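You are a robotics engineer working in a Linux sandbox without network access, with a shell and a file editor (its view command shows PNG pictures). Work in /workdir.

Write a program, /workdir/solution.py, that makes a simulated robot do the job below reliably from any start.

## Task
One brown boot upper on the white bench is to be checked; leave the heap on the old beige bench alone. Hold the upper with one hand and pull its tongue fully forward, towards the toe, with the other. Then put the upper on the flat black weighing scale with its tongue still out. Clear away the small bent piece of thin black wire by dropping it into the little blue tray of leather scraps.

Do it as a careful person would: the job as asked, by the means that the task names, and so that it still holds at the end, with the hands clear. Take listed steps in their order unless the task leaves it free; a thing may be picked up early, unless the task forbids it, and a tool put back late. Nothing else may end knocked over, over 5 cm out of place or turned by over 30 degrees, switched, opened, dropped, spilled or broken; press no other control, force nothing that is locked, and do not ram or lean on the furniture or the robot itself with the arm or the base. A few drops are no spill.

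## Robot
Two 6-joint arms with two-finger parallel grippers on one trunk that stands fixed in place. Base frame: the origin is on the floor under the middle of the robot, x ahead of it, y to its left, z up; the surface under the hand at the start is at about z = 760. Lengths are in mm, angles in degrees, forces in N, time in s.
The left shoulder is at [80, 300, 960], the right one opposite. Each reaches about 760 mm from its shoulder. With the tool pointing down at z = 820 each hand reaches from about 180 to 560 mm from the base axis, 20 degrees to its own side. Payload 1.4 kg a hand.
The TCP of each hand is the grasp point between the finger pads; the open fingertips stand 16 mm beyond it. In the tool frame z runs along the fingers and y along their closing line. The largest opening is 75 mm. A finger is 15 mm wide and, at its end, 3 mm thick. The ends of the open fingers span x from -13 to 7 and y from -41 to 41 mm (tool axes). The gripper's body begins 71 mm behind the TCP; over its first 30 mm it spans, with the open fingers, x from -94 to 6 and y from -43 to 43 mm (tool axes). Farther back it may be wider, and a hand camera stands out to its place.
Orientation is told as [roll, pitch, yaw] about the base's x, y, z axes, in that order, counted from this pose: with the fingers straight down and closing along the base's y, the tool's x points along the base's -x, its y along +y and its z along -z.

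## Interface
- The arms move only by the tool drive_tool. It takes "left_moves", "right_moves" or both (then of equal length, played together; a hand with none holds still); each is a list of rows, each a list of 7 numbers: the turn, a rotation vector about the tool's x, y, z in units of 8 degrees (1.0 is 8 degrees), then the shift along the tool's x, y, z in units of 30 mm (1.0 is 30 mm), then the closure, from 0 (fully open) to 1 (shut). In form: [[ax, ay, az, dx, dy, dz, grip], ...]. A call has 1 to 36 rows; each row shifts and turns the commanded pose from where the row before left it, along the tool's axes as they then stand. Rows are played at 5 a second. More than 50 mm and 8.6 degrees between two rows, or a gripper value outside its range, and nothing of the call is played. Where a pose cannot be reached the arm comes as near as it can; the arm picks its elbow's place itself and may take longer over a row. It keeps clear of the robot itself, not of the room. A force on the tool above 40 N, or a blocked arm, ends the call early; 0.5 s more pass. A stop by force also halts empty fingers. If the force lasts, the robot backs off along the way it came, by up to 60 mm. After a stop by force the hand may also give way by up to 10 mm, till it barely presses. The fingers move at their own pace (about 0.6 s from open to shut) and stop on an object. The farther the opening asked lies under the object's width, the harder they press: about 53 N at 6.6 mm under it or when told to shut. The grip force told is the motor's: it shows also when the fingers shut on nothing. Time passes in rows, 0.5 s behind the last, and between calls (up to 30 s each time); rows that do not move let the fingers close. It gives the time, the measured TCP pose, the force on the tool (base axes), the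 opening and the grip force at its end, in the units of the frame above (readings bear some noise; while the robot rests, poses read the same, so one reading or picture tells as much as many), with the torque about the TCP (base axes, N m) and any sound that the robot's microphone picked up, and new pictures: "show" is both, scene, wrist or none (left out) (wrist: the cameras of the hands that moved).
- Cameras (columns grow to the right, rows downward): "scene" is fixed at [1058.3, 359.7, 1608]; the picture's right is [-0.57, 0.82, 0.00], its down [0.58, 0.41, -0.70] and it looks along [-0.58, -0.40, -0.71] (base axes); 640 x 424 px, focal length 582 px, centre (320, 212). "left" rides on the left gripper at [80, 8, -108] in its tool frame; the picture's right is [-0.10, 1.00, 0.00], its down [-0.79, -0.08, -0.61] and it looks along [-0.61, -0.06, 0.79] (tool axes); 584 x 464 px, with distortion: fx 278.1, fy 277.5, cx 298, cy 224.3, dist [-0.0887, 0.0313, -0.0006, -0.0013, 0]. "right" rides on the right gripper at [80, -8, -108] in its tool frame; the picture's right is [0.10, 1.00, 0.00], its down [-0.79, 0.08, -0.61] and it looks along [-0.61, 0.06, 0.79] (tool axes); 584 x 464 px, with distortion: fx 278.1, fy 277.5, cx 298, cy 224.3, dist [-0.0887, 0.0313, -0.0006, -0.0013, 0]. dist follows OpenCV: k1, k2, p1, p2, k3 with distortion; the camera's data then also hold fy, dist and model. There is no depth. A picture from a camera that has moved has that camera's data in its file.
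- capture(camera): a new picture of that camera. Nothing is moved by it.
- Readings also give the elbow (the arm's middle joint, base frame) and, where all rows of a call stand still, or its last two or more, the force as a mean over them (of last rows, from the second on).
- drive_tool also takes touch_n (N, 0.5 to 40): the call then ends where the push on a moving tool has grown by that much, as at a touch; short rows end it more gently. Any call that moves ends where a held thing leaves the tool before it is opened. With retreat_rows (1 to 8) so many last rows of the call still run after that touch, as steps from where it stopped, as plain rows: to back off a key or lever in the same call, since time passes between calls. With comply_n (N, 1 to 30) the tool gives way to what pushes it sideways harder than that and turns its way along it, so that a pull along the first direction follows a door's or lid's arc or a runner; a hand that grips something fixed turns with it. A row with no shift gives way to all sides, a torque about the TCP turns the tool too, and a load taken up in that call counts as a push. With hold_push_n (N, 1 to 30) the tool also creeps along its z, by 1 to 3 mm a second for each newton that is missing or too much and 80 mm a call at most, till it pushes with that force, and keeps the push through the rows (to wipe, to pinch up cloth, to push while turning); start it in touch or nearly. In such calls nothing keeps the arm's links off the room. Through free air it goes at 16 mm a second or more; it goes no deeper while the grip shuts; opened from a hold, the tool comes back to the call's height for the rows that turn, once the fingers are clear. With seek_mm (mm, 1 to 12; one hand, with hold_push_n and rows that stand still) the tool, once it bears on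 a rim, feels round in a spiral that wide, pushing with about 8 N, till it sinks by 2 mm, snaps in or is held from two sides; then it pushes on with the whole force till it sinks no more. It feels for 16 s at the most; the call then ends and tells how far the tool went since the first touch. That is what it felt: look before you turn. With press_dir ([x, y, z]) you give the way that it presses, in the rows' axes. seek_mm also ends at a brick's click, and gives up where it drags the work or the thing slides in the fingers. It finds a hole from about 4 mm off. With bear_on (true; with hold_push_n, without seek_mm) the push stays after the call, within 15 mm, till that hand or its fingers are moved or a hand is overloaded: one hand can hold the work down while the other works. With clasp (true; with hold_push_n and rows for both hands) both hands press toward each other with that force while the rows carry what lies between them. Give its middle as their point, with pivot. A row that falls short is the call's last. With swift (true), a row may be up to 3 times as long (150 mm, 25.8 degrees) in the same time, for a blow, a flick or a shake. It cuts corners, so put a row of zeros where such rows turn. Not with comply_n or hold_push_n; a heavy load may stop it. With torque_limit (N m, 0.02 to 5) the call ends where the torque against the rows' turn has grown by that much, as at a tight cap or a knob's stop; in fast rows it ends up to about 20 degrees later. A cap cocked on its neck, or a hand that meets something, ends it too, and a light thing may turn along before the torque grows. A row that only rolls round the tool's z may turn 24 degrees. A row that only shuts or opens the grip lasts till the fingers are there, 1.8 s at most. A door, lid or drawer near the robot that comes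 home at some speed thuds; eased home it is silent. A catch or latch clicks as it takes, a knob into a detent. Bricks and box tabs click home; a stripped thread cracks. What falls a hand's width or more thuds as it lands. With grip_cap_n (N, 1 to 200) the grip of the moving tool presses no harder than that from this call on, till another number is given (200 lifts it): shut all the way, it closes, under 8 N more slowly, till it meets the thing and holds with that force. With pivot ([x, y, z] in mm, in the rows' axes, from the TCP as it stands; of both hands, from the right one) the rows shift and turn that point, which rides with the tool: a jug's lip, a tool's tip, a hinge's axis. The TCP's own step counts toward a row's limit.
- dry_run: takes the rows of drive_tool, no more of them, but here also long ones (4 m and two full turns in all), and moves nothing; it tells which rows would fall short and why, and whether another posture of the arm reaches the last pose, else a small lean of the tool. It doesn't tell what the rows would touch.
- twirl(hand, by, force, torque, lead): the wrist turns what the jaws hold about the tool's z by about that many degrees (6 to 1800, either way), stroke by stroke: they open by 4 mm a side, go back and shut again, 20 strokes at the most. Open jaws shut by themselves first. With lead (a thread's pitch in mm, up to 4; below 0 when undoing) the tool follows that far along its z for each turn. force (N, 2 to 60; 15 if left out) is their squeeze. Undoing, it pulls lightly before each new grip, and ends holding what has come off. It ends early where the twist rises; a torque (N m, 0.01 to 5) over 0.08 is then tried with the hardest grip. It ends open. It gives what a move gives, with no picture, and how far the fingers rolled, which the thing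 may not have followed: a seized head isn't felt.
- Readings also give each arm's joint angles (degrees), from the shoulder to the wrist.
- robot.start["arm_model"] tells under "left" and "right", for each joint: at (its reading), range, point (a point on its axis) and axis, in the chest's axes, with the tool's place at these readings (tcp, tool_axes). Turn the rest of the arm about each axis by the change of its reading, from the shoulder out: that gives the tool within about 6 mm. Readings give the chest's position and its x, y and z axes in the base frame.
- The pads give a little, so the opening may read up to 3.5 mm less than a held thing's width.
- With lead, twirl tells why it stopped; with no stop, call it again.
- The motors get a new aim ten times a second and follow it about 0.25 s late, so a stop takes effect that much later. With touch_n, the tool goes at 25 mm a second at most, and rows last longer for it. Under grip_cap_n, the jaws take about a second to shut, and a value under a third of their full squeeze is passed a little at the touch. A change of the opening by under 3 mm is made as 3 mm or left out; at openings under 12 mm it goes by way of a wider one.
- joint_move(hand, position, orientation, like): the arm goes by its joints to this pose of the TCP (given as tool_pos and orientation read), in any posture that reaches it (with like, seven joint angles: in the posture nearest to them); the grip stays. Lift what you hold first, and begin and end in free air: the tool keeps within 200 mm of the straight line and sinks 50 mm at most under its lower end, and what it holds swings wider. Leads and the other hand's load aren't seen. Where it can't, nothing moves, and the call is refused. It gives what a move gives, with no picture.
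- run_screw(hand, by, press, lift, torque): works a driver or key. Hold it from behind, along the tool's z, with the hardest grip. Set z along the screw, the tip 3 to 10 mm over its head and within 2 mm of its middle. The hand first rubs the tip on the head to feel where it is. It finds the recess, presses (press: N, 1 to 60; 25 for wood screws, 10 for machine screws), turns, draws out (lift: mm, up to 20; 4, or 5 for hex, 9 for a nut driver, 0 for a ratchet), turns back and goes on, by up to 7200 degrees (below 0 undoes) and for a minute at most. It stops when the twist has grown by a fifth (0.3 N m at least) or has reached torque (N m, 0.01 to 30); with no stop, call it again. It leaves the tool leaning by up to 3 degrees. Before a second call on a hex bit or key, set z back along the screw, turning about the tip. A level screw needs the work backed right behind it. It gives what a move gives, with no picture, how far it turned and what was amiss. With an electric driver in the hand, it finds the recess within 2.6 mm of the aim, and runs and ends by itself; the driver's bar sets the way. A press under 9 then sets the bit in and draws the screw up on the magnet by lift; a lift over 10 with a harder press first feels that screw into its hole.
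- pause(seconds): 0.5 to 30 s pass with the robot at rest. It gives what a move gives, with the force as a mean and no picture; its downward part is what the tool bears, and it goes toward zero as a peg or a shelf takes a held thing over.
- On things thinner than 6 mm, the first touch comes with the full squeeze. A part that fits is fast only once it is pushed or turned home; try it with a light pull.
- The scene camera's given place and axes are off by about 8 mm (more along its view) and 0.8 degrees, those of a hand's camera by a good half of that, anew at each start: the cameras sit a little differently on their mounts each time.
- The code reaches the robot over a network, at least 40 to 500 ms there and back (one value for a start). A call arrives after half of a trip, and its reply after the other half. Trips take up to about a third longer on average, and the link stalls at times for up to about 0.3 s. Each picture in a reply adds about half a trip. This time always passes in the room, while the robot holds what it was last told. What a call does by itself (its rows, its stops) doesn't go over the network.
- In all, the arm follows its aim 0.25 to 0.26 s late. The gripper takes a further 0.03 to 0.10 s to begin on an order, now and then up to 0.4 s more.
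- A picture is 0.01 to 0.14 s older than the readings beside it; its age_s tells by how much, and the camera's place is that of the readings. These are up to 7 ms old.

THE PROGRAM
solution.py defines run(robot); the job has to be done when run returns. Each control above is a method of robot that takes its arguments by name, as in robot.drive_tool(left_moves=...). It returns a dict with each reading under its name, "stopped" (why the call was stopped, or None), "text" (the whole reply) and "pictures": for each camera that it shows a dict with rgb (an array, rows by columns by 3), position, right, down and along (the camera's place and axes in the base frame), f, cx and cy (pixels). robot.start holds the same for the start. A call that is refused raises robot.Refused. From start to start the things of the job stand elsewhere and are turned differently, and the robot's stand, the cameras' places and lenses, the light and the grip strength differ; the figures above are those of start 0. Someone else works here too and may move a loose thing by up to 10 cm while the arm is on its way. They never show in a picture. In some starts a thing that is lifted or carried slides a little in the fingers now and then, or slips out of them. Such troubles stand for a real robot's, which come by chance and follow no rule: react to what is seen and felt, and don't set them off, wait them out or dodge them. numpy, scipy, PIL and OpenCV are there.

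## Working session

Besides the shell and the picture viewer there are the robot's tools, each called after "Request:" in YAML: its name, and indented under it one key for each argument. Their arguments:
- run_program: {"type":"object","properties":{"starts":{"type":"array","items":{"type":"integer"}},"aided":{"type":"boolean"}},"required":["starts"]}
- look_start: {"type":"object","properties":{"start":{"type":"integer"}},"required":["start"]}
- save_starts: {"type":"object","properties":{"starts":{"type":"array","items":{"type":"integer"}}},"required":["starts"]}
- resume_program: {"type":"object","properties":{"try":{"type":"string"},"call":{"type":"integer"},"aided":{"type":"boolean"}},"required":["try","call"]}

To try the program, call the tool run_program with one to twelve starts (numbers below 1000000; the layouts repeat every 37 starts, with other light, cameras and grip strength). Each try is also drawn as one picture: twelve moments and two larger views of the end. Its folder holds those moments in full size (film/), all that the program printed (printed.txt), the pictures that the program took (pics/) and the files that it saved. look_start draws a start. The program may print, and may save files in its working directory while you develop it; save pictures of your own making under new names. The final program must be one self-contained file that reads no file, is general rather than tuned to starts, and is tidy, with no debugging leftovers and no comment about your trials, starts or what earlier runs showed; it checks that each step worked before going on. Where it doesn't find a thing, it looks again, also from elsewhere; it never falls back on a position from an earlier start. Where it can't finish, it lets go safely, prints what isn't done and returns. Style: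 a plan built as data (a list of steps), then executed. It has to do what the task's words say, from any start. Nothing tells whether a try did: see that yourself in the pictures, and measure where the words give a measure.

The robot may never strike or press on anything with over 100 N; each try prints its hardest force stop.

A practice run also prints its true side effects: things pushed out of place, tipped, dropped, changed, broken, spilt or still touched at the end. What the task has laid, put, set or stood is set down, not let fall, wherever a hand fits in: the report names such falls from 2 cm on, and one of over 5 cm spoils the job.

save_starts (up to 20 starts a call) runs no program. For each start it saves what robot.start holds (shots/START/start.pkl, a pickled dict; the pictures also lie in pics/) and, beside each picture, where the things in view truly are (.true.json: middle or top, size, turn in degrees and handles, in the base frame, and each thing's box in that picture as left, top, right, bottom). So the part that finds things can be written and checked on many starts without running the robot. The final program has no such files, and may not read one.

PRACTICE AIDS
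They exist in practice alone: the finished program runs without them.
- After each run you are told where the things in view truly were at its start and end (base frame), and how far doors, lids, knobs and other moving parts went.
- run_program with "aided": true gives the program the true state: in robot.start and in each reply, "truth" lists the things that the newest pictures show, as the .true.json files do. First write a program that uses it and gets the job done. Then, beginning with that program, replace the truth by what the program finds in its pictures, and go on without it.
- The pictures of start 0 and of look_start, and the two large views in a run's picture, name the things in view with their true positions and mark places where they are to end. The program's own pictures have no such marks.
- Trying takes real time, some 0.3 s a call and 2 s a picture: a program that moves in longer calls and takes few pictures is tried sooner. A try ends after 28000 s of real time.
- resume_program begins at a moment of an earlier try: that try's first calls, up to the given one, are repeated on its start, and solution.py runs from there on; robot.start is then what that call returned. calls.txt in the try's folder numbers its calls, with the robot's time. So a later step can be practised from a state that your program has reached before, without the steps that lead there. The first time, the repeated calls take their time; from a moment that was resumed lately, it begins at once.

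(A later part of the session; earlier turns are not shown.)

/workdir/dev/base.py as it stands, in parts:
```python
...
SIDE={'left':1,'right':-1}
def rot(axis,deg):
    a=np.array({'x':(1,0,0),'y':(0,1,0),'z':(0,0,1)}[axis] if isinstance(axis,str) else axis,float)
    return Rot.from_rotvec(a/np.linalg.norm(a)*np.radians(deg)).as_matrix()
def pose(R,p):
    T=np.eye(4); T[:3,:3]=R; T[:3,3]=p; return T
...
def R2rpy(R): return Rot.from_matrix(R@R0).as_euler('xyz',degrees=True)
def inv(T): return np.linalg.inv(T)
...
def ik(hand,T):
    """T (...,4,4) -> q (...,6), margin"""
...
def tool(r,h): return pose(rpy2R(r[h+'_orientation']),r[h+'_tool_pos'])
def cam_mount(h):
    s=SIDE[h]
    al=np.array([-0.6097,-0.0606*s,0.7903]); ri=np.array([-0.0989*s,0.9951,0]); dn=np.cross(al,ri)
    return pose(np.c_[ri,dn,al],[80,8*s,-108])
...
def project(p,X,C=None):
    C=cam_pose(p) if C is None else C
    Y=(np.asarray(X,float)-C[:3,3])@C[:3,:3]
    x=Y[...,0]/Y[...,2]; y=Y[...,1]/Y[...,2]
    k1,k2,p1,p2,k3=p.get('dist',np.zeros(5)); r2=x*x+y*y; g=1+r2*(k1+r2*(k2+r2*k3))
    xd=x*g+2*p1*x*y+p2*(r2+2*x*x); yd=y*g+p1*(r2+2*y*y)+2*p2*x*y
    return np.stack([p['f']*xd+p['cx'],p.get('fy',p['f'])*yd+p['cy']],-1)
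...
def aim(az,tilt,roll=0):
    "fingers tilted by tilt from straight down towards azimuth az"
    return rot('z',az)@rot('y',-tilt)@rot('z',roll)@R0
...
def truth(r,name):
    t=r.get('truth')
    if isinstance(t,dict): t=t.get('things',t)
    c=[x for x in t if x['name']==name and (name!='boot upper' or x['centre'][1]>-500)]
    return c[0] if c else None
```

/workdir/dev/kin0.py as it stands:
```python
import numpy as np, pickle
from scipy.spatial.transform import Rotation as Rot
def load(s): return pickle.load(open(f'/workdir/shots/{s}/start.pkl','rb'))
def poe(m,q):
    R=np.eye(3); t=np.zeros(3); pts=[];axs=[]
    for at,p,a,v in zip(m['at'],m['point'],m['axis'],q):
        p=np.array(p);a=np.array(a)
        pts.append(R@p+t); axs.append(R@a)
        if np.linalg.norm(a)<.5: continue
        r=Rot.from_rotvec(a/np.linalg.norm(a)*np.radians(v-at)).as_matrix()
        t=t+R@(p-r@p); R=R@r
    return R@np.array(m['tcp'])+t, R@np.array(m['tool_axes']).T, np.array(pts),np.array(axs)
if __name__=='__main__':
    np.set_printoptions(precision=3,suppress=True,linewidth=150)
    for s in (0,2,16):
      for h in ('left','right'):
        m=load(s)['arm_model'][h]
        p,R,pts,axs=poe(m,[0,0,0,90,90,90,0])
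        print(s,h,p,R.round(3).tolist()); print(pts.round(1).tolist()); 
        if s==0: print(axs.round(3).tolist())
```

```bash
cd /workdir; ls runs/003_start9 runs/003_start9/film; head -c 4500 runs/003_start9/printed.txt; python3 - <<'E'
import sys; sys.path.insert(0,'dev')
from base import *
L=pickle.load(open('runs/003_start9/log.pkl','rb'))
for l in L:
    b=truth(l['r'],'boot upper'); print(l['h'],l['az'],l['el'],l['r']['time'],b and b['centre'])
E
```

```text
runs/003_start9:
calls.txt
film
film.png
log.pkl
pics
printed.txt
solution.py

runs/003_start9/film:
00_0s.png
01_16s.png
02_20s.png
03_24s.png
04_29s.png
05_33s.png
06_36s.png
07_43s.png
08_48s.png
09_53s.png
10_57s.png
11_60s.png
{'name': 'boot upper', 'centre': [467.0, 34.0, 827.0], 'size': [295.0, 119.0, 134.0], 'yaw': -1.0, 'tilt': 0, 'foot_top_z': [760.0, 894.0]} <class 'list'>
zero t=0.9 l p=[306.6, 300.2, 1032.5] o=[-0.4, -0.3, 0.0] F=[0.4, 0.4, 0.2] M=[0.0, 0.01, 0.02] w=75.0 g=0.1 stop=None
zero t=1.7 l p=[306.6, 300.2, 1032.5] o=[-0.4, -0.3, 0.0] F=[0.5, 0.4, -0.7] M=[0.03, 0.01, 0.04] w=75.0 g=0.0 stop=None
zero t=2.5 l p=[306.6, 300.2, 1032.5] o=[-0.4, -0.3, 0.0] F=[0.0, 1.3, -0.1] M=[0.0, 0.0, -0.01] w=75.0 g=0.0 stop=None
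fwd t=3.4 l p=[336.8, 300.2, 1031.1] o=[-0.4, -0.8, -0.1] F=[-4.7, 0.5, -3.3] M=[0.0, -0.07, -0.02] w=75.0 g=0.0 stop=None
zero t=4.4 l p=[336.8, 300.2, 1031.1] o=[-0.4, -0.8, -0.1] F=[-3.8, 0.1, -2.9] M=[0.0, -0.06, -0.04] w=75.0 g=0.1 stop=None
back t=5.6 l p=[249.4, 299.8, 1031.0] o=[-0.4, -0.5, 0.0] F=[4.2, 0.1, 3.4] M=[-0.01, 0.02, 0.01] w=75.0 g=0.0 stop=None
zero t=6.6 l p=[249.3, 300.0, 1031.0] o=[-0.4, -0.4, 0.1] F=[3.1, -1.1, 1.9] M=[0.03, 0.02, -0.01] w=75.0 g=0.1 stop=None
fwd t=7.8 l p=[334.6, 301.4, 1031.8] o=[-0.4, -0.9, -0.1] F=[-7.3, 1.1, -4.4] M=[0.02, -0.08, 0.01] w=75.0 g=0.1 stop=None
zero t=8.8 l p=[335.0, 301.2, 1031.8] o=[-0.4, -1.0, -0.2] F=[-3.9, 0.2, -3.0] M=[-0.03, -0.06, -0.05] w=75.0 g=0.1 stop=None
back t=10.0 l p=[248.3, 299.9, 1030.1] o=[-0.4, -0.3, -0.1] F=[4.7, 0.0, 3.8] M=[0.0, 0.04, -0.02] w=75.0 g=0.1 stop=None
zero t=10.9 l p=[247.9, 300.1, 1030.1] o=[-0.4, -0.2, 0.0] F=[2.6, 0.3, 2.0] M=[-0.02, 0.03, 0.0] w=75.0 g=0.1 stop=None
3mm t=11.7 l p=[248.1, 300.2, 1029.9] o=[-0.4, -0.2, 0.0] F=[-0.1, -0.4, -0.7] M=[-0.02, 0.02, 0.01] w=75.0 g=0.2 stop=None
3mm t=12.5 l p=[249.2, 300.4, 1029.2] o=[-0.4, 0.0, 0.0] F=[-2.9, -1.3, -2.6] M=[-0.01, 0.02, 0.03] w=75.0 g=0.1 stop=None
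3mm t=13.3 l p=[253.1, 300.1, 1029.8] o=[-0.4, -0.2, -0.1] F=[-2.8, -0.2, -1.0] M=[0.01, 0.08, 0.01] w=75.0 g=0.1 stop=None
3mm t=14.1 l p=[256.1, 300.3, 1029.5] o=[-0.4, 0.0, -0.1] F=[-4.4, -0.9, -3.7] M=[-0.02, -0.01, -0.03] w=75.0 g=0.2 stop=None
3mm t=14.9 l p=[258.7, 300.7, 1029.6] o=[-0.4, -0.1, 0.0] F=[-3.5, -0.5, -1.8] M=[0.0, 0.04, 0.02] w=75.0 g=0.0 stop=None
time: 14.9
left_tool_pos: [258.7, 300.7, 1029.6]
left_orientation: [-0.4, -0.1, 0.0]
left_wrist_force: [-3.5, -0.5, -1.8]
left_ft_torque: [0.0, 0.04, 0.02]
left_width: 75.0
left_grip_force: 0.0
left_joint angles: [-0.4, -5.5, 0.0, 98.5, 86.9, 89.6, -0.4]
left_elbow: [54.0, 299.9, 1223.1]
right_tool_pos: [247.7, -117.2, 1033.3]
right_orientation: [0.0, -0.5, 0.1]
right_wrist_force: [0.2, -0.4, -0.8]
right_ft_torque: [-0.02, -0.02, -0.01]
right_width: 75.0
right_grip_force: 0.0
right_joint angles: [38.4, 5.8, 0.0, 86.2, 87.6, 90.3, 38.3]
right_elbow: [97.1, -271.0, 1222.9]
left joints allow a turn about the tool's z of: [90.0, -90.0]
chest position: [0.1, 0.1, 960.0]
chest axes: [[1.0, 0.0, 0.0], [0.0, 1.0, 0.0], [0.0, 0.0, 1.0]]
left hand would fall short: row 1 (row 1: joint 4 at its end (1 is at the shoulder); short by 361.0 mm and 0.0 degrees; no clear posture reaches the last pose from here)
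park t=16.0 l p=[297.9, 379.8, 1046.6] o=[-0.1, -18.8, 0.2] F=[1.5, -1.5, -1.3] M=[0.05, 0.09, 0.03] w=75.0 g=0.2 stop=None
right 180 70 [ 352.4   49.  1003.3] [-10.9  33.  152.6] [ 66.  29.  75.  65. 123. -93.] 
     t=17.6 r p=[350.9, 46.2, 1004.4] o=[-10.8, 32.4, 152.5] F=[-2.5, -5.3, -1.6] M=[0.04, 0.01, 0.0] w=75.0 g=0.0 stop=None
right 180 50 [ 373.    27.2 1015.6] [  8.1 -23.9 -14.6] [ 48.  30.  59.  72. 107.  58.] 
     t=19.7 r p=[371.9, 26.6, 1016.4] o=[8.0, -24.4, -14.2] F=[-2.5, -2.5, -1.9] M=[-0.06, -0.05, 0.03] w=75.0 g=0.0 stop=None
right 150 50 [ 373.6    2.5 1013.3] [-13.4 -23.4  48. ] [ 49.  26.  67.  64. 104.   1.] 
     t=21.1 r p=[375.5, 1.2, 1008.9] o=[-13.4, -22.6, 47.4] F=[1.1, 1.7, 0.1] M=[0.02, -0.03, -0.08] w=75.0 g=0.0 stop=None
right 120 45 [ 433.9  -81.1 1000.5] [ 28.2 -19.3  17.3] [20. 27. 71. 62. 63.  3.] 
     t=22.6 r p=[436.4, -83.3, 1005.7] o=[27.7, -20.4, 17.3] F=[4.1, -0.7, 1.5] M=[-0.1, -0.08, 0.05] w=75.0 g=0.0 stop=None
right 90 45 [ 484.  -143.9  938.9] [ 17.3  57.6 -63.9] [-1. 50. 70. 71. 31. 66.] 
     t=24.1 r p=[483.2, -144.9, 937.3] o=[17.0, 57.0, -64.0] F=[2.8, -2.1, -0.8] M=[-0.02, -0.03, 0.06] w=75.0 g=0.1 stop=None
right 90 30 [ 467.  -118.6  972.5] [  5.6 -44.7  82. ] [ 13.  30.  72.  65.  46. -66.] 
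     t=26.1 r p=[467.3, -119.1, 967.8] o=[7.0, -44.6, 80.8] F=[10.1, 0.4, 2.6] M=[0.08, 0.06, 0.02] w=75.0 g=0.1 stop=None
right 90 15 [ 475.6 -151.2  927.3] [ 26.8 -56.2  61.6] [  3.  39.  75.  65.  30. Traceback (most recent call last):
  File "<stdin>", line 5, in <module>
KeyError: 'time'
```

View /workdir/runs/003_start9/film.png

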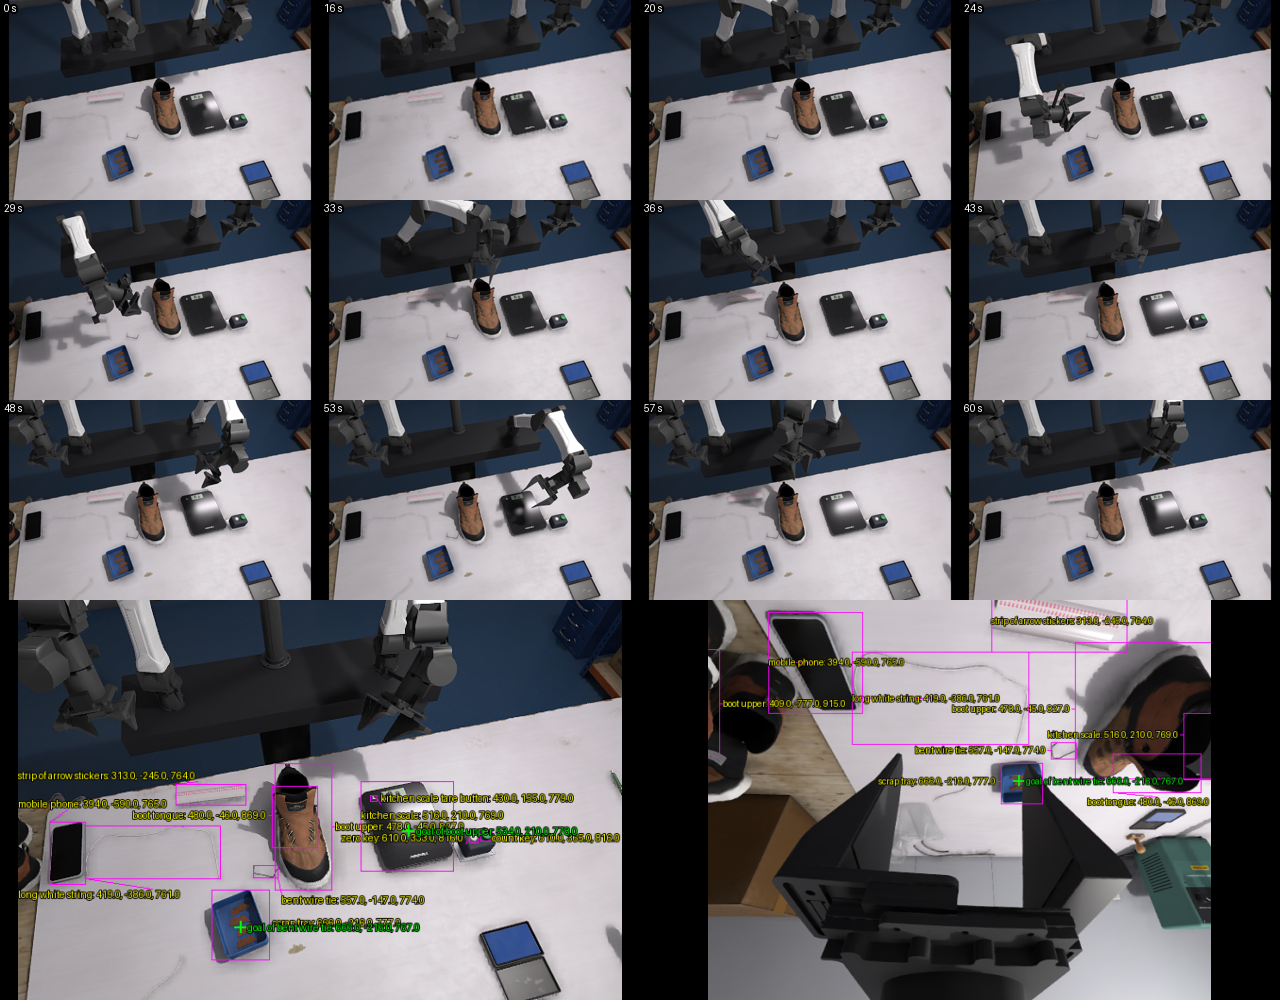

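```bash
cd /workdir; python3 - <<'E'
import sys; sys.path.insert(0,'dev')
from base import *
from PIL import Image,ImageDraw
L=pickle.load(open('runs/003_start9/log.pkl','rb'))
print(L[0]['r'].keys())
for i,l in enumerate(L):
    b=truth(l['r'],'boot upper'); print(i,l['h'],l['az'],l['el'],b and b['centre'],end=' | ')
print(b)
W=Image.new('RGB',(584*3,300*4))
for k,i in enumerate([0,1,4,5,6,7,9,10,17,18,20,21]):
    l=L[i]; im=Image.fromarray(l['r']['pictures'][l['h']]['rgb'][:300]); ImageDraw.Draw(im).text((5,5),f"{i} {l['h']} {l['az']} {l['el']}",fill=(255,0,0))
    W.paste(im,(584*(k%3),300*(k//3)))
W.save('viz/a.png')
E
```

```text
dict_keys(['stopped', 'text', 'taken', 'truth', 'pictures'])
0 right 180 70 [467.0, 34.0, 827.0] | 1 right 180 50 [467.0, 34.0, 827.0] | 2 right 150 50 [467.0, 34.0, 827.0] | 3 right 120 45 [467.0, 34.0, 827.0] | 4 right 90 45 [467.0, 34.0, 827.0] | 5 right 90 30 [467.0, 34.0, 827.0] | 6 right 90 15 [467.0, 34.0, 827.0] | 7 right 70 30 [467.0, 34.0, 827.0] | 8 right 60 50 [467.0, 34.0, 827.0] | 9 right 90 65 [467.0, 34.0, 827.0] | 10 right 90 85 [467.0, 34.0, 827.0] | 11 right 120 25 [478.0, -45.0, 827.0] | 12 right 140 30 [478.0, -45.0, 827.0] | 13 left 180 70 [478.0, -45.0, 827.0] | 14 left 180 50 [478.0, -45.0, 827.0] | 15 left 150 50 [478.0, -45.0, 827.0] | 16 left 120 45 [478.0, -45.0, 827.0] | 17 left 90 45 [478.0, -45.0, 827.0] | 18 left 90 30 [478.0, -45.0, 827.0] | 19 left 90 15 [478.0, -45.0, 827.0] | 20 left 70 30 [478.0, -45.0, 827.0] | 21 left 60 50 [478.0, -45.0, 827.0] | 22 left 90 65 [478.0, -45.0, 827.0] | 23 left 90 85 [478.0, -45.0, 827.0] | 24 left 120 25 [478.0, -45.0, 827.0] | 25 left 140 30 [478.0, -45.0, 827.0] | {'name': 'boot upper', 'centre': [478.0, -45.0, 827.0], 'size': [295.0, 119.0, 134.0], 'yaw': -2.0, 'tilt':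 0, 'foot_top_z': [760.0, 894.0]}
```

View /workdir/viz/a.png

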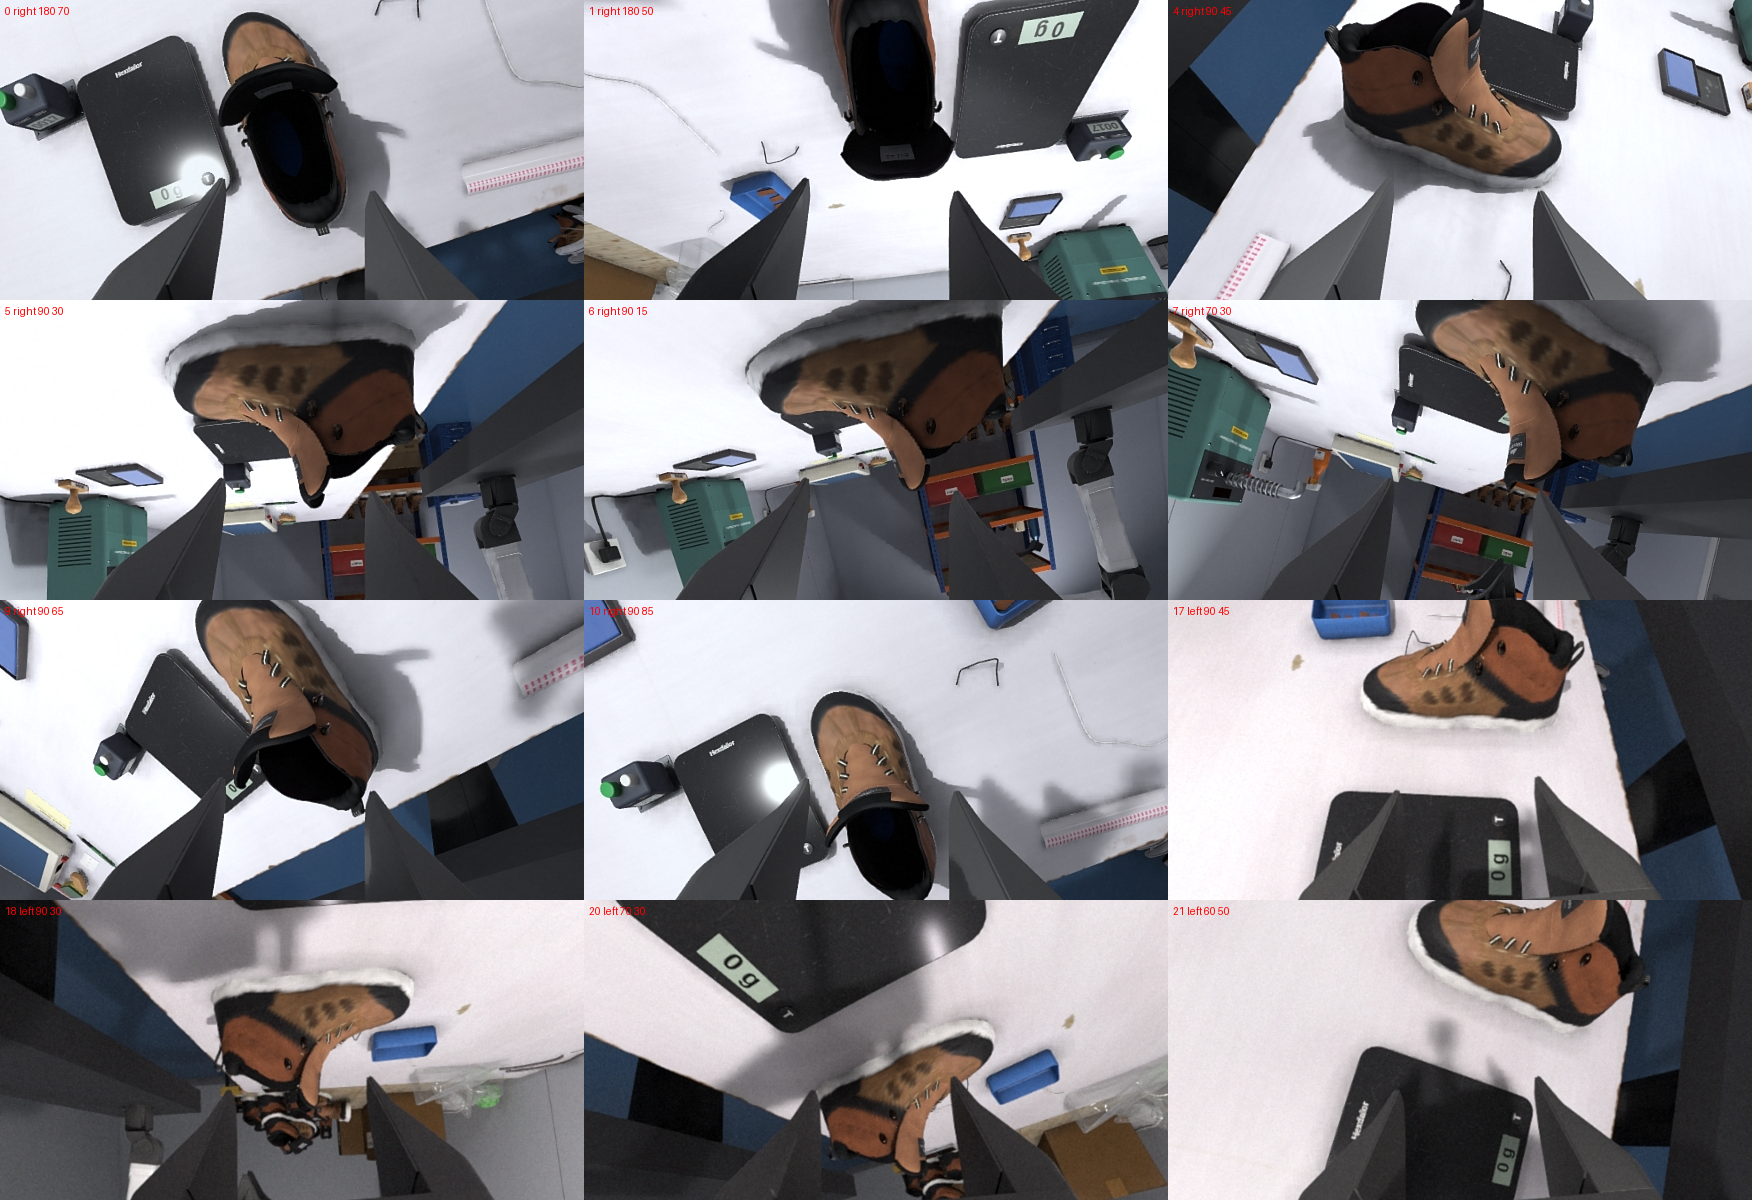

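```bash
cd /workdir; ls runs/003_start9/pics | head -8; cat runs/003_start9/calls.txt | head -5 | cut -c1-200; python3 - <<'E'
import sys,json; sys.path.insert(0,'dev')
from base import *
from kin0 import load
np.set_printoptions(precision=1,suppress=True,linewidth=150)
L=pickle.load(open('runs/003_start9/log.pkl','rb'))
print(L[0]['r']['text'], L[0]['r']['taken'])
for s in range(12):
  d=load(s)
  for c in ('scene','left','right'):
    out=[]
    for t in json.load(open(f'shots/{s}/pics/000_{c}.true.json'))['things']:
        if t['name'] in('kitchen scale tare button','zero key','bent wire tie','scrap tray') and 'box' in t:
            b=np.array(t['box']); out.append((t['name'][:5],((b[:2]+b[2:])/2-project(d['pictures'][c],t['centre'])).round(1).tolist()))
    print(s,c,out)
E
```

```text
000_left.json
000_left.png
000_right.json
000_right.png
000_scene.json
000_scene.png
023_right.json
023_right.png
1 0.9 s drive_tool
2 1.7 s drive_tool
3 2.5 s drive_tool
4 3.4 s drive_tool
5 4.4 s drive_tool
taken 
0 scene [('bent ', [-4.8, -5.0]), ('scrap', [-9.1, -7.8]), ('kitch', [-7.7, -7.8]), ('zero ', [-9.0, -9.7])]
0 left [('bent ', [27.8, 6.1]), ('scrap', [11.1, -1.2]), ('kitch', [11.1, 4.3]), ('zero ', [12.7, -1.8])]
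0 right [('bent ', [20.0, 10.9]), ('scrap', [20.5, 0.1]), ('kitch', [21.0, 0.9]), ('zero ', [33.2, 2.3])]
1 scene [('bent ', [-0.4, -2.4]), ('scrap', [-0.5, -0.7])]
1 left [('bent ', [-23.8, 10.0]), ('scrap', [13.8, 14.5]), ('kitch', [-10.7, 1.5])]
1 right [('scrap', [20.8, 5.0]), ('kitch', [16.5, 7.6])]
2 scene [('bent ', [-2.4, 2.6]), ('scrap', [-0.8, -1.8]), ('kitch', [-2.7, 2.0])]
2 left [('scrap', [33.7, 13.5]), ('kitch', [1.7, 1.9])]
2 right [('bent ', [-18.0, -1.1]), ('scrap', [-33.5, -24.4])]
3 scene [('bent ', [1.6, 4.6]), ('scrap', [0.6, 6.3]), ('zero ', [3.1, 2.6]), ('kitch', [1.9, 1.5])]
3 left [('zero ', [-13.6, 6.8]), ('kitch', [-16.0, -5.8])]
3 right [('bent ', [-7.5, -1.5])]
4 scene [('bent ', [-6.6, 0.9]), ('scrap', [-11.8, 1.2]), ('kitch', [-6.3, -1.2])]
4 left [('kitch', [-3.6, 1.4])]
4 right [('bent ', [-8.7, 5.6]), ('scrap', [0.2, -5.6])]
5 scene [('bent ', [-7.4, 10.0]), ('scrap', [-6.5, 4.5]), ('kitch', [-4.4, 5.3])]
5 left [('bent ', [-13.4, -5.9]), ('scrap', [-22.8, -1.9]), ('kitch', [-16.6, -4.8])]
5 right [('scrap', [16.0, -3.0])]
6 scene [('bent ', [6.5, 5.9]), ('scrap', [5.0, 4.6]), ('kitch', [5.2, 4.7]), ('zero ', [5.7, 5.4])]
6 left [('bent ', [-11.9, 2.1]), ('kitch', [-8.2, 4.5])]
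6 right [('bent ', [4.1, -10.6])]
7 scene [('bent ', [0.7, 2.3]), ('scrap', [4.2, 1.4]), ('zero ', [0.6, 0.1])]
7 left [('kitch', [12.0, -1.1]), ('zero ', [18.6, -8.2])]
7 right [('bent ', [5.2, 5.6]), ('scrap', [7.5, -7.7]), ('kitch', [9.3, 16.7]), ('zero ', [8.5, 21.7])]
8 scene [('bent ', [7.5, 3.7]), ('scrap', [3.2, 4.3]), ('zero ', [5.4, 2.5]), ('kitch', [5.7, 2.0])]
8 left [('scrap', [-4.3, -6.6]), ('zero ', [-1.0, -0.4]), ('kitch', [2.4, -3.8])]
8 right [('bent ', [-6.2, 2.8]), ('scrap', [-4.2, -2.8]), ('zero ', [-19.3, 6.5]), ('kitch', [-14.2, 8.9])]
9 scene [('bent ', [2.1, -0.4]), ('scrap', [1.0, -0.4]), ('kitch', [-0.3, -0.6]), ('zero ', [-0.5, -1.8])]
9 left [('scrap', [-16.4, -9.2]), ('kitch', [-2.8, -4.5]), ('zero ', [-10.3, 1.4])]
9 right [('bent ', [13.2, -0.8]), ('scrap', [10.0, -0.6]), ('kitch', [13.6, -2.2]), ('zero ', [19.6, 0.3])]
10 scene [('bent ', [-3.6, 8.4]), ('scrap', [-0.2, 3.4]), ('zero ', [-4.0, 3.3])]
10 left [('bent ', [-18.6, 0.3]), ('kitch', [-18.1, 2.6])]
10 right [('bent ', [-39.3, 31.2]), ('scrap', [-40.0, -3.8])]
11 scene [('bent ', [3.3, -4.0]), ('scrap', [5.9, -3.4])]
11 left [('bent ', [-7.1, -3.3]), ('scrap', [-20.1, 5.8]), ('kitch', [-1.5, 5.6]), ('zero ', [-4.5, 8.9])]
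11 right [('bent ', [-3.3, -5.2]), ('scrap', [-6.8, -9.4]), ('kitch', [-3.4, 3.7]), ('zero ', [-6.2, 4.4])]
```

```bash
cd /workdir; cat > dev/views.py <<'E'
def view_pose(h,target,az,el,dist,yaw=0,pix_list=((0,-0.33),(0,-0.2),(0.25,-0.4),(-0.25,-0.4),(0,-0.1))):
    "camera at azimuth az / elevation el as seen from the target"
    u=np.array([np.cos(np.radians(el))*np.cos(np.radians(az)),np.cos(np.radians(el))*np.sin(np.radians(az)),np.sin(np.radians(el))])
    c=np.array(target)+dist*u; best=None; M=cam_mount(h)
    for k,px in enumerate(pix_list):
        d=np.array([*px,1.]); d/=np.linalg.norm(d)
        Ra=Rot.align_vectors([-u],[d])[0].as_matrix()
        for roll in range(0,360,10):
            T=pose(rot(-u,roll)@Ra,c)@inv(M)
            q,m=ik(h,T)
            pts=np.array([[0,40,16],[0,-40,16],[-94,45,-71],[-94,-45,-71],[100,0,-108],[-44,0,-166]])@T[:3,:3].T+T[:3,3]
            if pts[:,2].min()<850: continue
            rel=(pts-np.array(target))@rot('z',yaw)
            if ((np.abs(rel[:,0])<190)&(np.abs(rel[:,1])<110)&(pts[:,2]<975)).any(): continue
            if pts[:,0].min()<160: continue
            sc=min(m,15)-2*k-abs(q[5])*.02
            if m>3 and (best is None or sc>best[0]): best=(sc,T,q)
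    return best
def jm(robot,h,T):
    q=ik(h,T)[0].tolist(); q.insert(2,0.)
    return robot.joint_move(hand=h,position=T[:3,3].tolist(),orientation=R2rpy(T[:3,:3]).tolist(),like=q)
E
cat > dev/e2.py <<'E'
def run(robot):
    r=robot.start; log=[]
    b=truth(r,'boot upper'); th=r['truth']
    for h in ('right','left'):
        s=SIDE[h]; o='left' if h=='right' else 'right'
        r=jm(robot,o,pose(aim(0,20),[300,-380*s,1050]))
        r=jm(robot,h,pose(aim(0,20),[300,200*s,1050]))
        V=[(180,85,400),(180,60,400),(180,40,380),(180,22,350),(155,25,360),(150,45,400),(150,68,380),(120,68,380),(120,45,400),(125,25,360),(110,12,360),(90,15,360),(75,14,360),(70,32,360),(90,35,400),(90,55,400),(60,55,380),(90,75,330),(90,88,420)]
        for az,el,dist in V:
            c=np.array(b['centre'])+[0,0,10]
            v=view_pose(h,c,az*s,el,dist,b['yaw'])
            if v is None: continue
            try:
                T=tool(r,h)
                if min(T[2,3],v[1][2,3])<990 and np.linalg.norm(T[:3,3]-v[1][:3,3])>100:
                    U=T.copy(); U[2,3]+=60
                    if ik(h,U)[1]>2: r=jm(robot,h,U)
                r=jm(robot,h,v[1])
            except robot.Refused as e:
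                print('refused',e); continue
            r1=robot.capture(camera=h)
            b=truth(r1,'boot upper') or b
            log.append(dict(h=h,az=az,el=el,pic=r1['pictures'][h],truth=r1['truth'],r={k:v for k,v in r.items() if k!='pictures'}))
    print(len(log))
    pickle.dump(log,open('log.pkl','wb'))
E
cat dev/base.py dev/views.py dev/e2.py > solution.py
```

```text
(no output)
```

Request:
run_program:
  starts: [32,6,36]
  aided: true

```text
start 32: the program ran to its end; ended at 63 s after 64 calls; force stops 0; side effects: none; picture: runs/004_start32/film.png
truly, at the start (base frame, mm): boot upper middle [481.0, -34.0, 827.0], turned 177.0 degrees; boot tongue middle [479.0, -33.0, 869.0], turned to -0.0 degrees (shut 0.0, open 75.0); kitchen scale pan top [513.0, 210.0, 778.0], turned -90.0 degrees; bent wire tie middle [528.0, -200.0, 774.0], turned -175.0 degrees; scrap tray middle [720.0, -246.0, 777.0], turned -13.0 degrees; strip of arrow stickers middle [213.0, -245.0, 764.0], its own corners [[198.0, -156.0, 760.0], [182.0, -330.0, 760.0], [225.0, -334.0, 771.0], [241.0, -160.0, 771.0]], 89% lying open; zero key middle [510.0, 333.0, 816.0], slid to -0.0 (shut 0.0, open 6.0); count key middle [510.0, 365.0, 816.0], slid to -0.0 (shut 0.0, open 6.0); kitchen scale tare button middle [409.0, 155.0, 779.0], slid to -0.0 (shut 0.0, open 2.0); kitchen scale middle [495.0, 210.0, 769.0], turned -90.0 degrees; long white string middle [319.0, -386.0, 761.0]
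truly, at the end (base frame, mm): boot upper middle [481.0, -34.0, 827.0], turned 177.0 degrees; boot tongue middle [479.0, -33.0, 869.0], turned to -0.0 degrees (shut 0.0, open 75.0); kitchen scale pan top [513.0, 210.0, 778.0], turned -90.0 degrees; bent wire tie middle [528.0, -200.0, 774.0], turned -175.0 degrees; scrap tray middle [720.0, -246.0, 777.0], turned -13.0 degrees; kitchen scale tare button middle [409.0, 155.0, 779.0], slid to -0.0 (shut 0.0, open 2.0); kitchen scale middle [495.0, 210.0, 769.0], turned -90.0 degrees; long white string middle [319.0, -386.0, 761.0]; strip of arrow stickers middle [213.0, -245.0, 764.0], its own corners [[198.0, -156.0, 760.0], [182.0, -330.0, 760.0], [225.0, -334.0, 771.0], [241.0, -160.0, 771.0]], 89% lying open; zero key middle [510.0, 333.0, 816.0], slid to -0.0 (shut 0.0, open 6.0); mobile phone middle [294.0, -590.0, 765.0], turned -88.0 degrees; count key middle [510.0, 365.0, 816.0], slid to -0.0 (shut 0.0, open 6.0); leather offcut middle [736.0, -212.0, 765.0], turned -5.0 degrees; leather offcut middle [723.0, -234.0, 765.0], turned -22.0 degrees
truly, parts that move: boot tongue turns from 0 (shut) to 75 (open) degrees: -0 at the start, -0 to -0 on the way, -0 at the end; zero key slides from 0 (shut) to 6 (open) mm: -0 at the start, -0 to -0 on the way, -0 at the end; count key slides from 0 (shut) to 6 (open) mm: -0 at the start, -0 to -0 on the way, -0 at the end; kitchen scale tare button slides from 0 (shut) to 2 (open) mm: -0 at the start, -0 to -0 on the way, -0 at the end; boot tongue turns from 0 (shut) to 75 (open) degrees: -0 at the start, -0 to -0 on the way, -0 at the end; boot tongue turns from -50 (shut) to 20 (open) degrees: -0 at the start, -0 to -0 on the way, -0 at the end
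30

start 6: the program ran to its end; ended at 53 s after 66 calls; force stops 0; side effects: none; picture: runs/004_start6/film.png
truly, at the start (base frame, mm): boot upper middle [494.0, 79.0, 827.0], turned -13.0 degrees; boot tongue middle [496.0, 77.0, 869.0], turned to -0.0 degrees (shut 0.0, open 75.0); kitchen scale pan top [468.0, 271.0, 778.0], turned -90.0 degrees; bent wire tie middle [525.0, -68.0, 774.0], turned -158.0 degrees; scrap tray middle [652.0, -94.0, 777.0], turned 12.0 degrees; long white string middle [419.0, -386.0, 761.0]; strip of arrow stickers middle [313.0, -245.0, 764.0], its own corners [[298.0, -156.0, 760.0], [282.0, -330.0, 760.0], [325.0, -334.0, 771.0], [341.0, -159.0, 771.0]], 89% lying open; kitchen scale tare button middle [364.0, 216.0, 779.0], slid to -0.0 (shut 0.0, open 2.0); mobile phone middle [394.0, -590.0, 765.0], turned -88.0 degrees; kitchen scale middle [450.0, 271.0, 769.0], turned -90.0 degrees; leather offcut middle [661.0, -128.0, 765.0], turned 12.0 degrees; leather offcut middle [663.0, -103.0, 765.0], turned 14.0 degrees; leather offcut middle [650.0, -82.0, 765.0], turned 3.0 degrees; leather offcut middle [653.0, -56.0, 765.0], turned 20.0 degrees; white string scrap middle [741.0, -389.0, 762.0]; zero key middle [610.0, 333.0, 816.0], slid to -0.0 (shut 0.0, open 6.0)
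truly, at the end (base frame, mm): boot upper middle [494.0, 79.0, 827.0], turned -13.0 degrees; boot tongue middle [496.0, 77.0, 869.0], turned to -0.0 degrees (shut 0.0, open 75.0); kitchen scale pan top [468.0, 271.0, 778.0], turned -90.0 degrees; bent wire tie middle [525.0, -68.0, 774.0], turned -158.0 degrees; scrap tray middle [652.0, -94.0, 777.0], turned 12.0 degrees; kitchen scale tare button middle [364.0, 216.0, 779.0], slid to -0.0 (shut 0.0, open 2.0); kitchen scale middle [450.0, 271.0, 769.0], turned -90.0 degrees; long white string middle [419.0, -386.0, 761.0]; strip of arrow stickers middle [313.0, -245.0, 764.0], its own corners [[298.0, -156.0, 760.0], [282.0, -330.0, 760.0], [325.0, -334.0, 771.0], [341.0, -159.0, 771.0]], 89% lying open; zero key middle [610.0, 333.0, 816.0], slid to -0.0 (shut 0.0, open 6.0); count key middle [610.0, 365.0, 816.0], slid to -0.0 (shut 0.0, open 6.0); leather offcut middle [653.0, -56.0, 765.0], turned 20.0 degrees; mobile phone middle [394.0, -590.0, 765.0], turned -88.0 degrees; leather offcut middle [650.0, -82.0, 765.0], turned 3.0 degrees; leather offcut middle [663.0, -103.0, 765.0], turned 14.0 degrees; leather offcut middle [661.0, -128.0, 765.0], turned 12.0 degrees
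truly, parts that move: boot tongue turns from 0 (shut) to 75 (open) degrees: -0 at the start, -0 to -0 on the way, -0 at the end; kitchen scale tare button slides from 0 (shut) to 2 (open) mm: -0 at the start, -0 to -0 on the way, -0 at the end; zero key slides from 0 (shut) to 6 (open) mm: -0 at the start, -0 to -0 on the way, -0 at the end; count key slides from 0 (shut) to 6 (open) mm: -0 at the start, -0 to -0 on the way, -0 at the end; boot tongue turns from 0 (shut) to 75 (open) degrees: -0 at the start, -0 to -0 on the way, -0 at the end; boot tongue turns from -50 (shut) to 20 (open) degrees: -0 at the start, -0 to -0 on the way, -0 at the end
29

start 36: the program ran to its end; ended at 57 s after 67 calls; force stops 0; side effects: none; picture: runs/004_start36/film.png
truly, at the start (base frame, mm): boot upper middle [462.0, -70.0, 827.0], turned 100.0 degrees; boot tongue middle [463.0, -67.0, 869.0], turned to -0.0 degrees (shut 0.0, open 75.0); kitchen scale pan top [468.0, 221.0, 778.0], turned -90.0 degrees; bent wire tie middle [419.0, -267.0, 774.0], turned 27.0 degrees; scrap tray middle [726.0, -269.0, 777.0], turned -148.0 degrees; strip of arrow stickers middle [313.0, -295.0, 764.0], its own corners [[298.0, -206.0, 760.0], [282.0, -380.0, 760.0], [325.0, -384.0, 771.0], [341.0, -210.0, 771.0]], 89% lying open; kitchen scale tare button middle [364.0, 166.0, 779.0], slid to -0.0 (shut 0.0, open 2.0); kitchen scale middle [450.0, 221.0, 769.0], turned -90.0 degrees; count key middle [610.0, 315.0, 816.0], slid to -0.0 (shut 0.0, open 6.0); zero key middle [610.0, 283.0, 816.0], slid to -0.0 (shut 0.0, open 6.0); long white string middle [419.0, -436.0, 761.0]
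truly, at the end (base frame, mm): boot upper middle [462.0, -70.0, 827.0], turned 100.0 degrees; boot tongue middle [463.0, -67.0, 869.0], turned to -0.0 degrees (shut 0.0, open 75.0); kitchen scale pan top [468.0, 221.0, 778.0], turned -90.0 degrees; bent wire tie middle [419.0, -267.0, 774.0], turned 27.0 degrees; scrap tray middle [726.0, -269.0, 777.0], turned -148.0 degrees; strip of arrow stickers middle [313.0, -295.0, 764.0], its own corners [[298.0, -206.0, 760.0], [282.0, -380.0, 760.0], [325.0, -384.0, 771.0], [341.0, -210.0, 771.0]], 89% lying open; long white string middle [419.0, -436.0, 761.0]; kitchen scale tare button middle [364.0, 166.0, 779.0], slid to -0.0 (shut 0.0, open 2.0); kitchen scale middle [450.0, 221.0, 769.0], turned -90.0 degrees; mobile phone middle [394.0, -641.0, 765.0], turned -88.0 degrees; zero key middle [610.0, 283.0, 816.0], slid to -0.0 (shut 0.0, open 6.0); leather offcut middle [706.0, -240.0, 765.0], turned -148.0 degrees; count key middle [610.0, 315.0, 816.0], slid to -0.0 (shut 0.0, open 6.0)
truly, parts that move: boot tongue turns from 0 (shut) to 75 (open) degrees: -0 at the start, -0 to -0 on the way, -0 at the end; kitchen scale tare button slides from 0 (shut) to 2 (open) mm: -0 at the start, -0 to -0 on the way, -0 at the end; count key slides from 0 (shut) to 6 (open) mm: -0 at the start, -0 to -0 on the way, -0 at the end; zero key slides from 0 (shut) to 6 (open) mm: -0 at the start, -0 to -0 on the way, -0 at the end
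29
```

```bash
cd /workdir; python3 - <<'E'
import sys; sys.path.insert(0,'dev')
from base import *
from PIL import Image,ImageDraw
L=pickle.load(open('runs/004_start32/log.pkl','rb'))
W=Image.new('RGB',(350*5,180*6))
for k,l in enumerate(L[:30]):
    im=Image.fromarray(l['pic']['rgb'][:300]).resize((350,180),Image.LANCZOS); ImageDraw.Draw(im).text((5,5),f"{k} {l['h']} {l['az']} {l['el']}",fill=(255,0,0))
    W.paste(im,(350*(k%5),180*(k//5)))
W.save('viz/a.png')
E
```

```text
(no output)
```

View /workdir/viz/a.png

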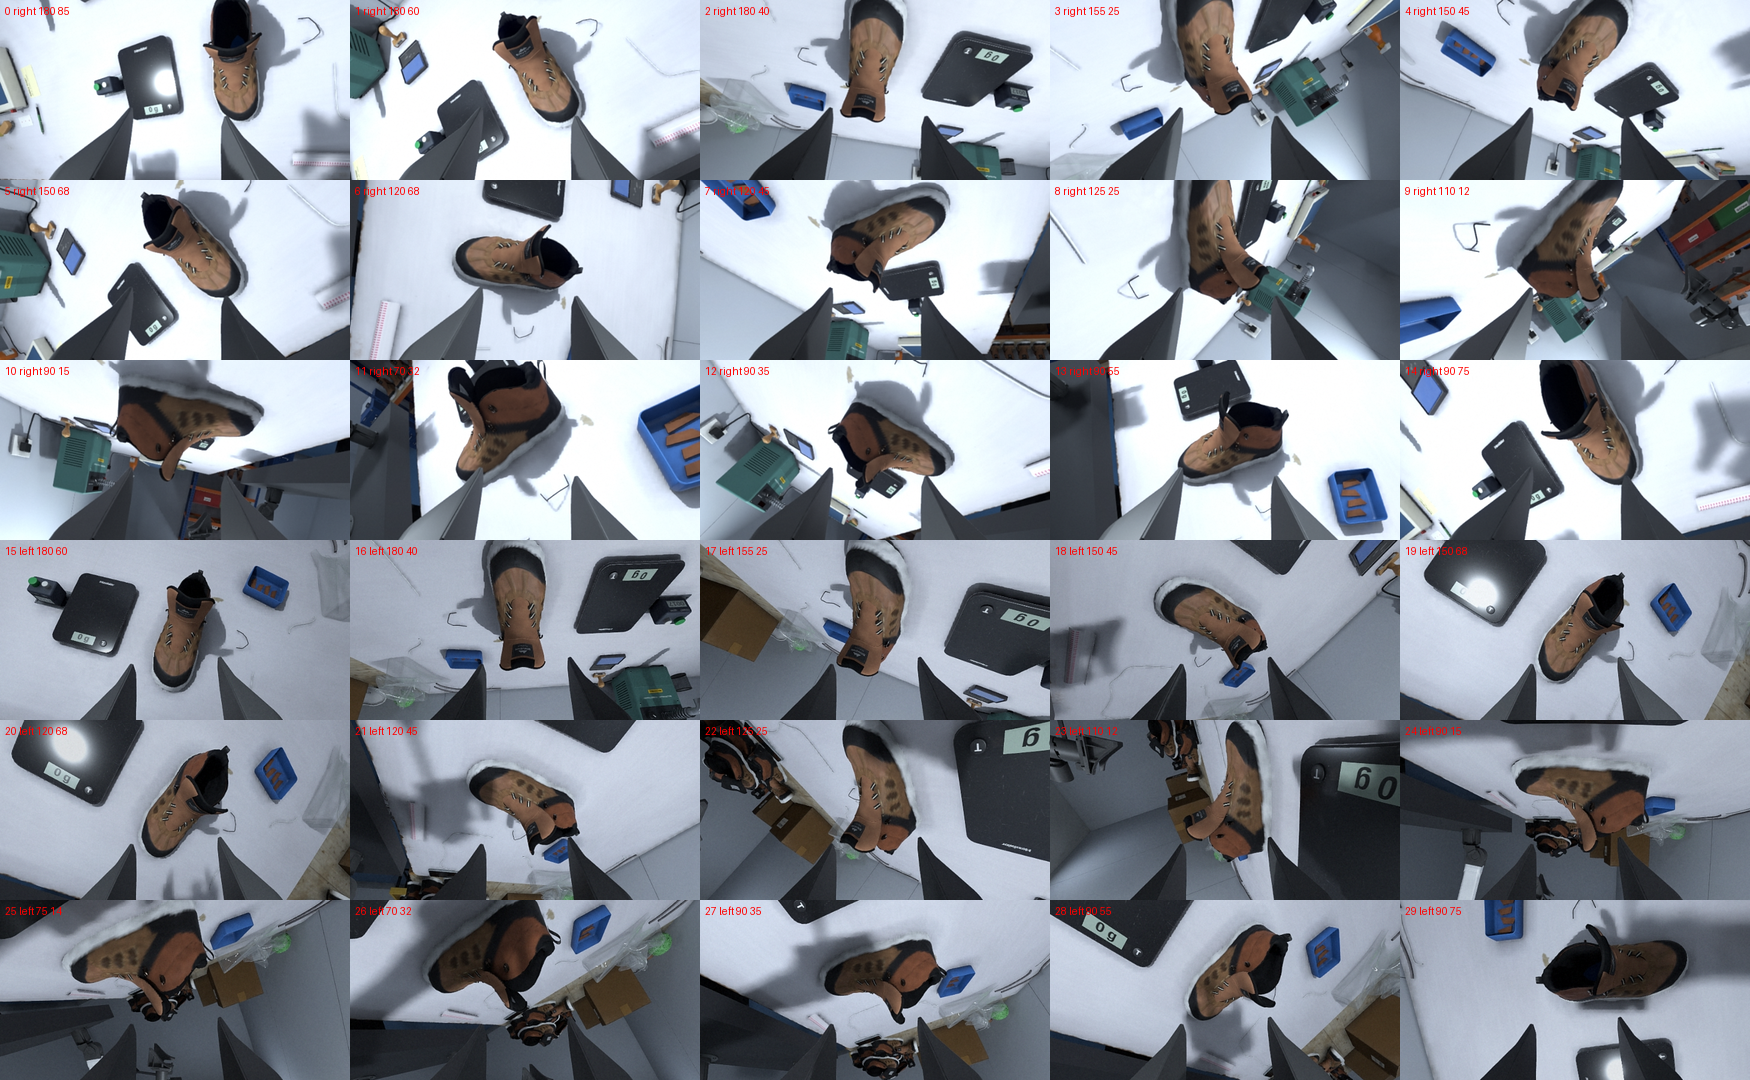

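```bash
cd /workdir; python3 - <<'E'
import sys; sys.path.insert(0,'dev')
from base import *
from PIL import Image,ImageDraw
L=pickle.load(open('runs/004_start32/log.pkl','rb'))
def crop(i,box,k,flip=False,g=1):
    im=Image.fromarray((255*(L[i]['pic']['rgb']/255.)**g).astype(np.uint8)).crop(box); im=im.resize((im.width*k,im.height*k),Image.BICUBIC)
    return im.rotate(180) if flip else im
W=Image.new('RGB',(1800,1050))
W.paste(crop(24,(170,40,450,240),3,True,.6),(0,0))
W.paste(crop(11,(290,50,584,270),3),(850,0))
W.paste(crop(9,(60,50,170,140),4,True),(0,620))
W.paste(crop(8,(100,140,190,220),4,True),(450,680))
W.paste(crop(15,(40,40,240,210),2,False,.7),(820,680))
W.paste(crop(17,(384,50,584,230),2,True,.7),(1250,680))
W.save('viz/a.png')
E
```

```text
(no output)
```

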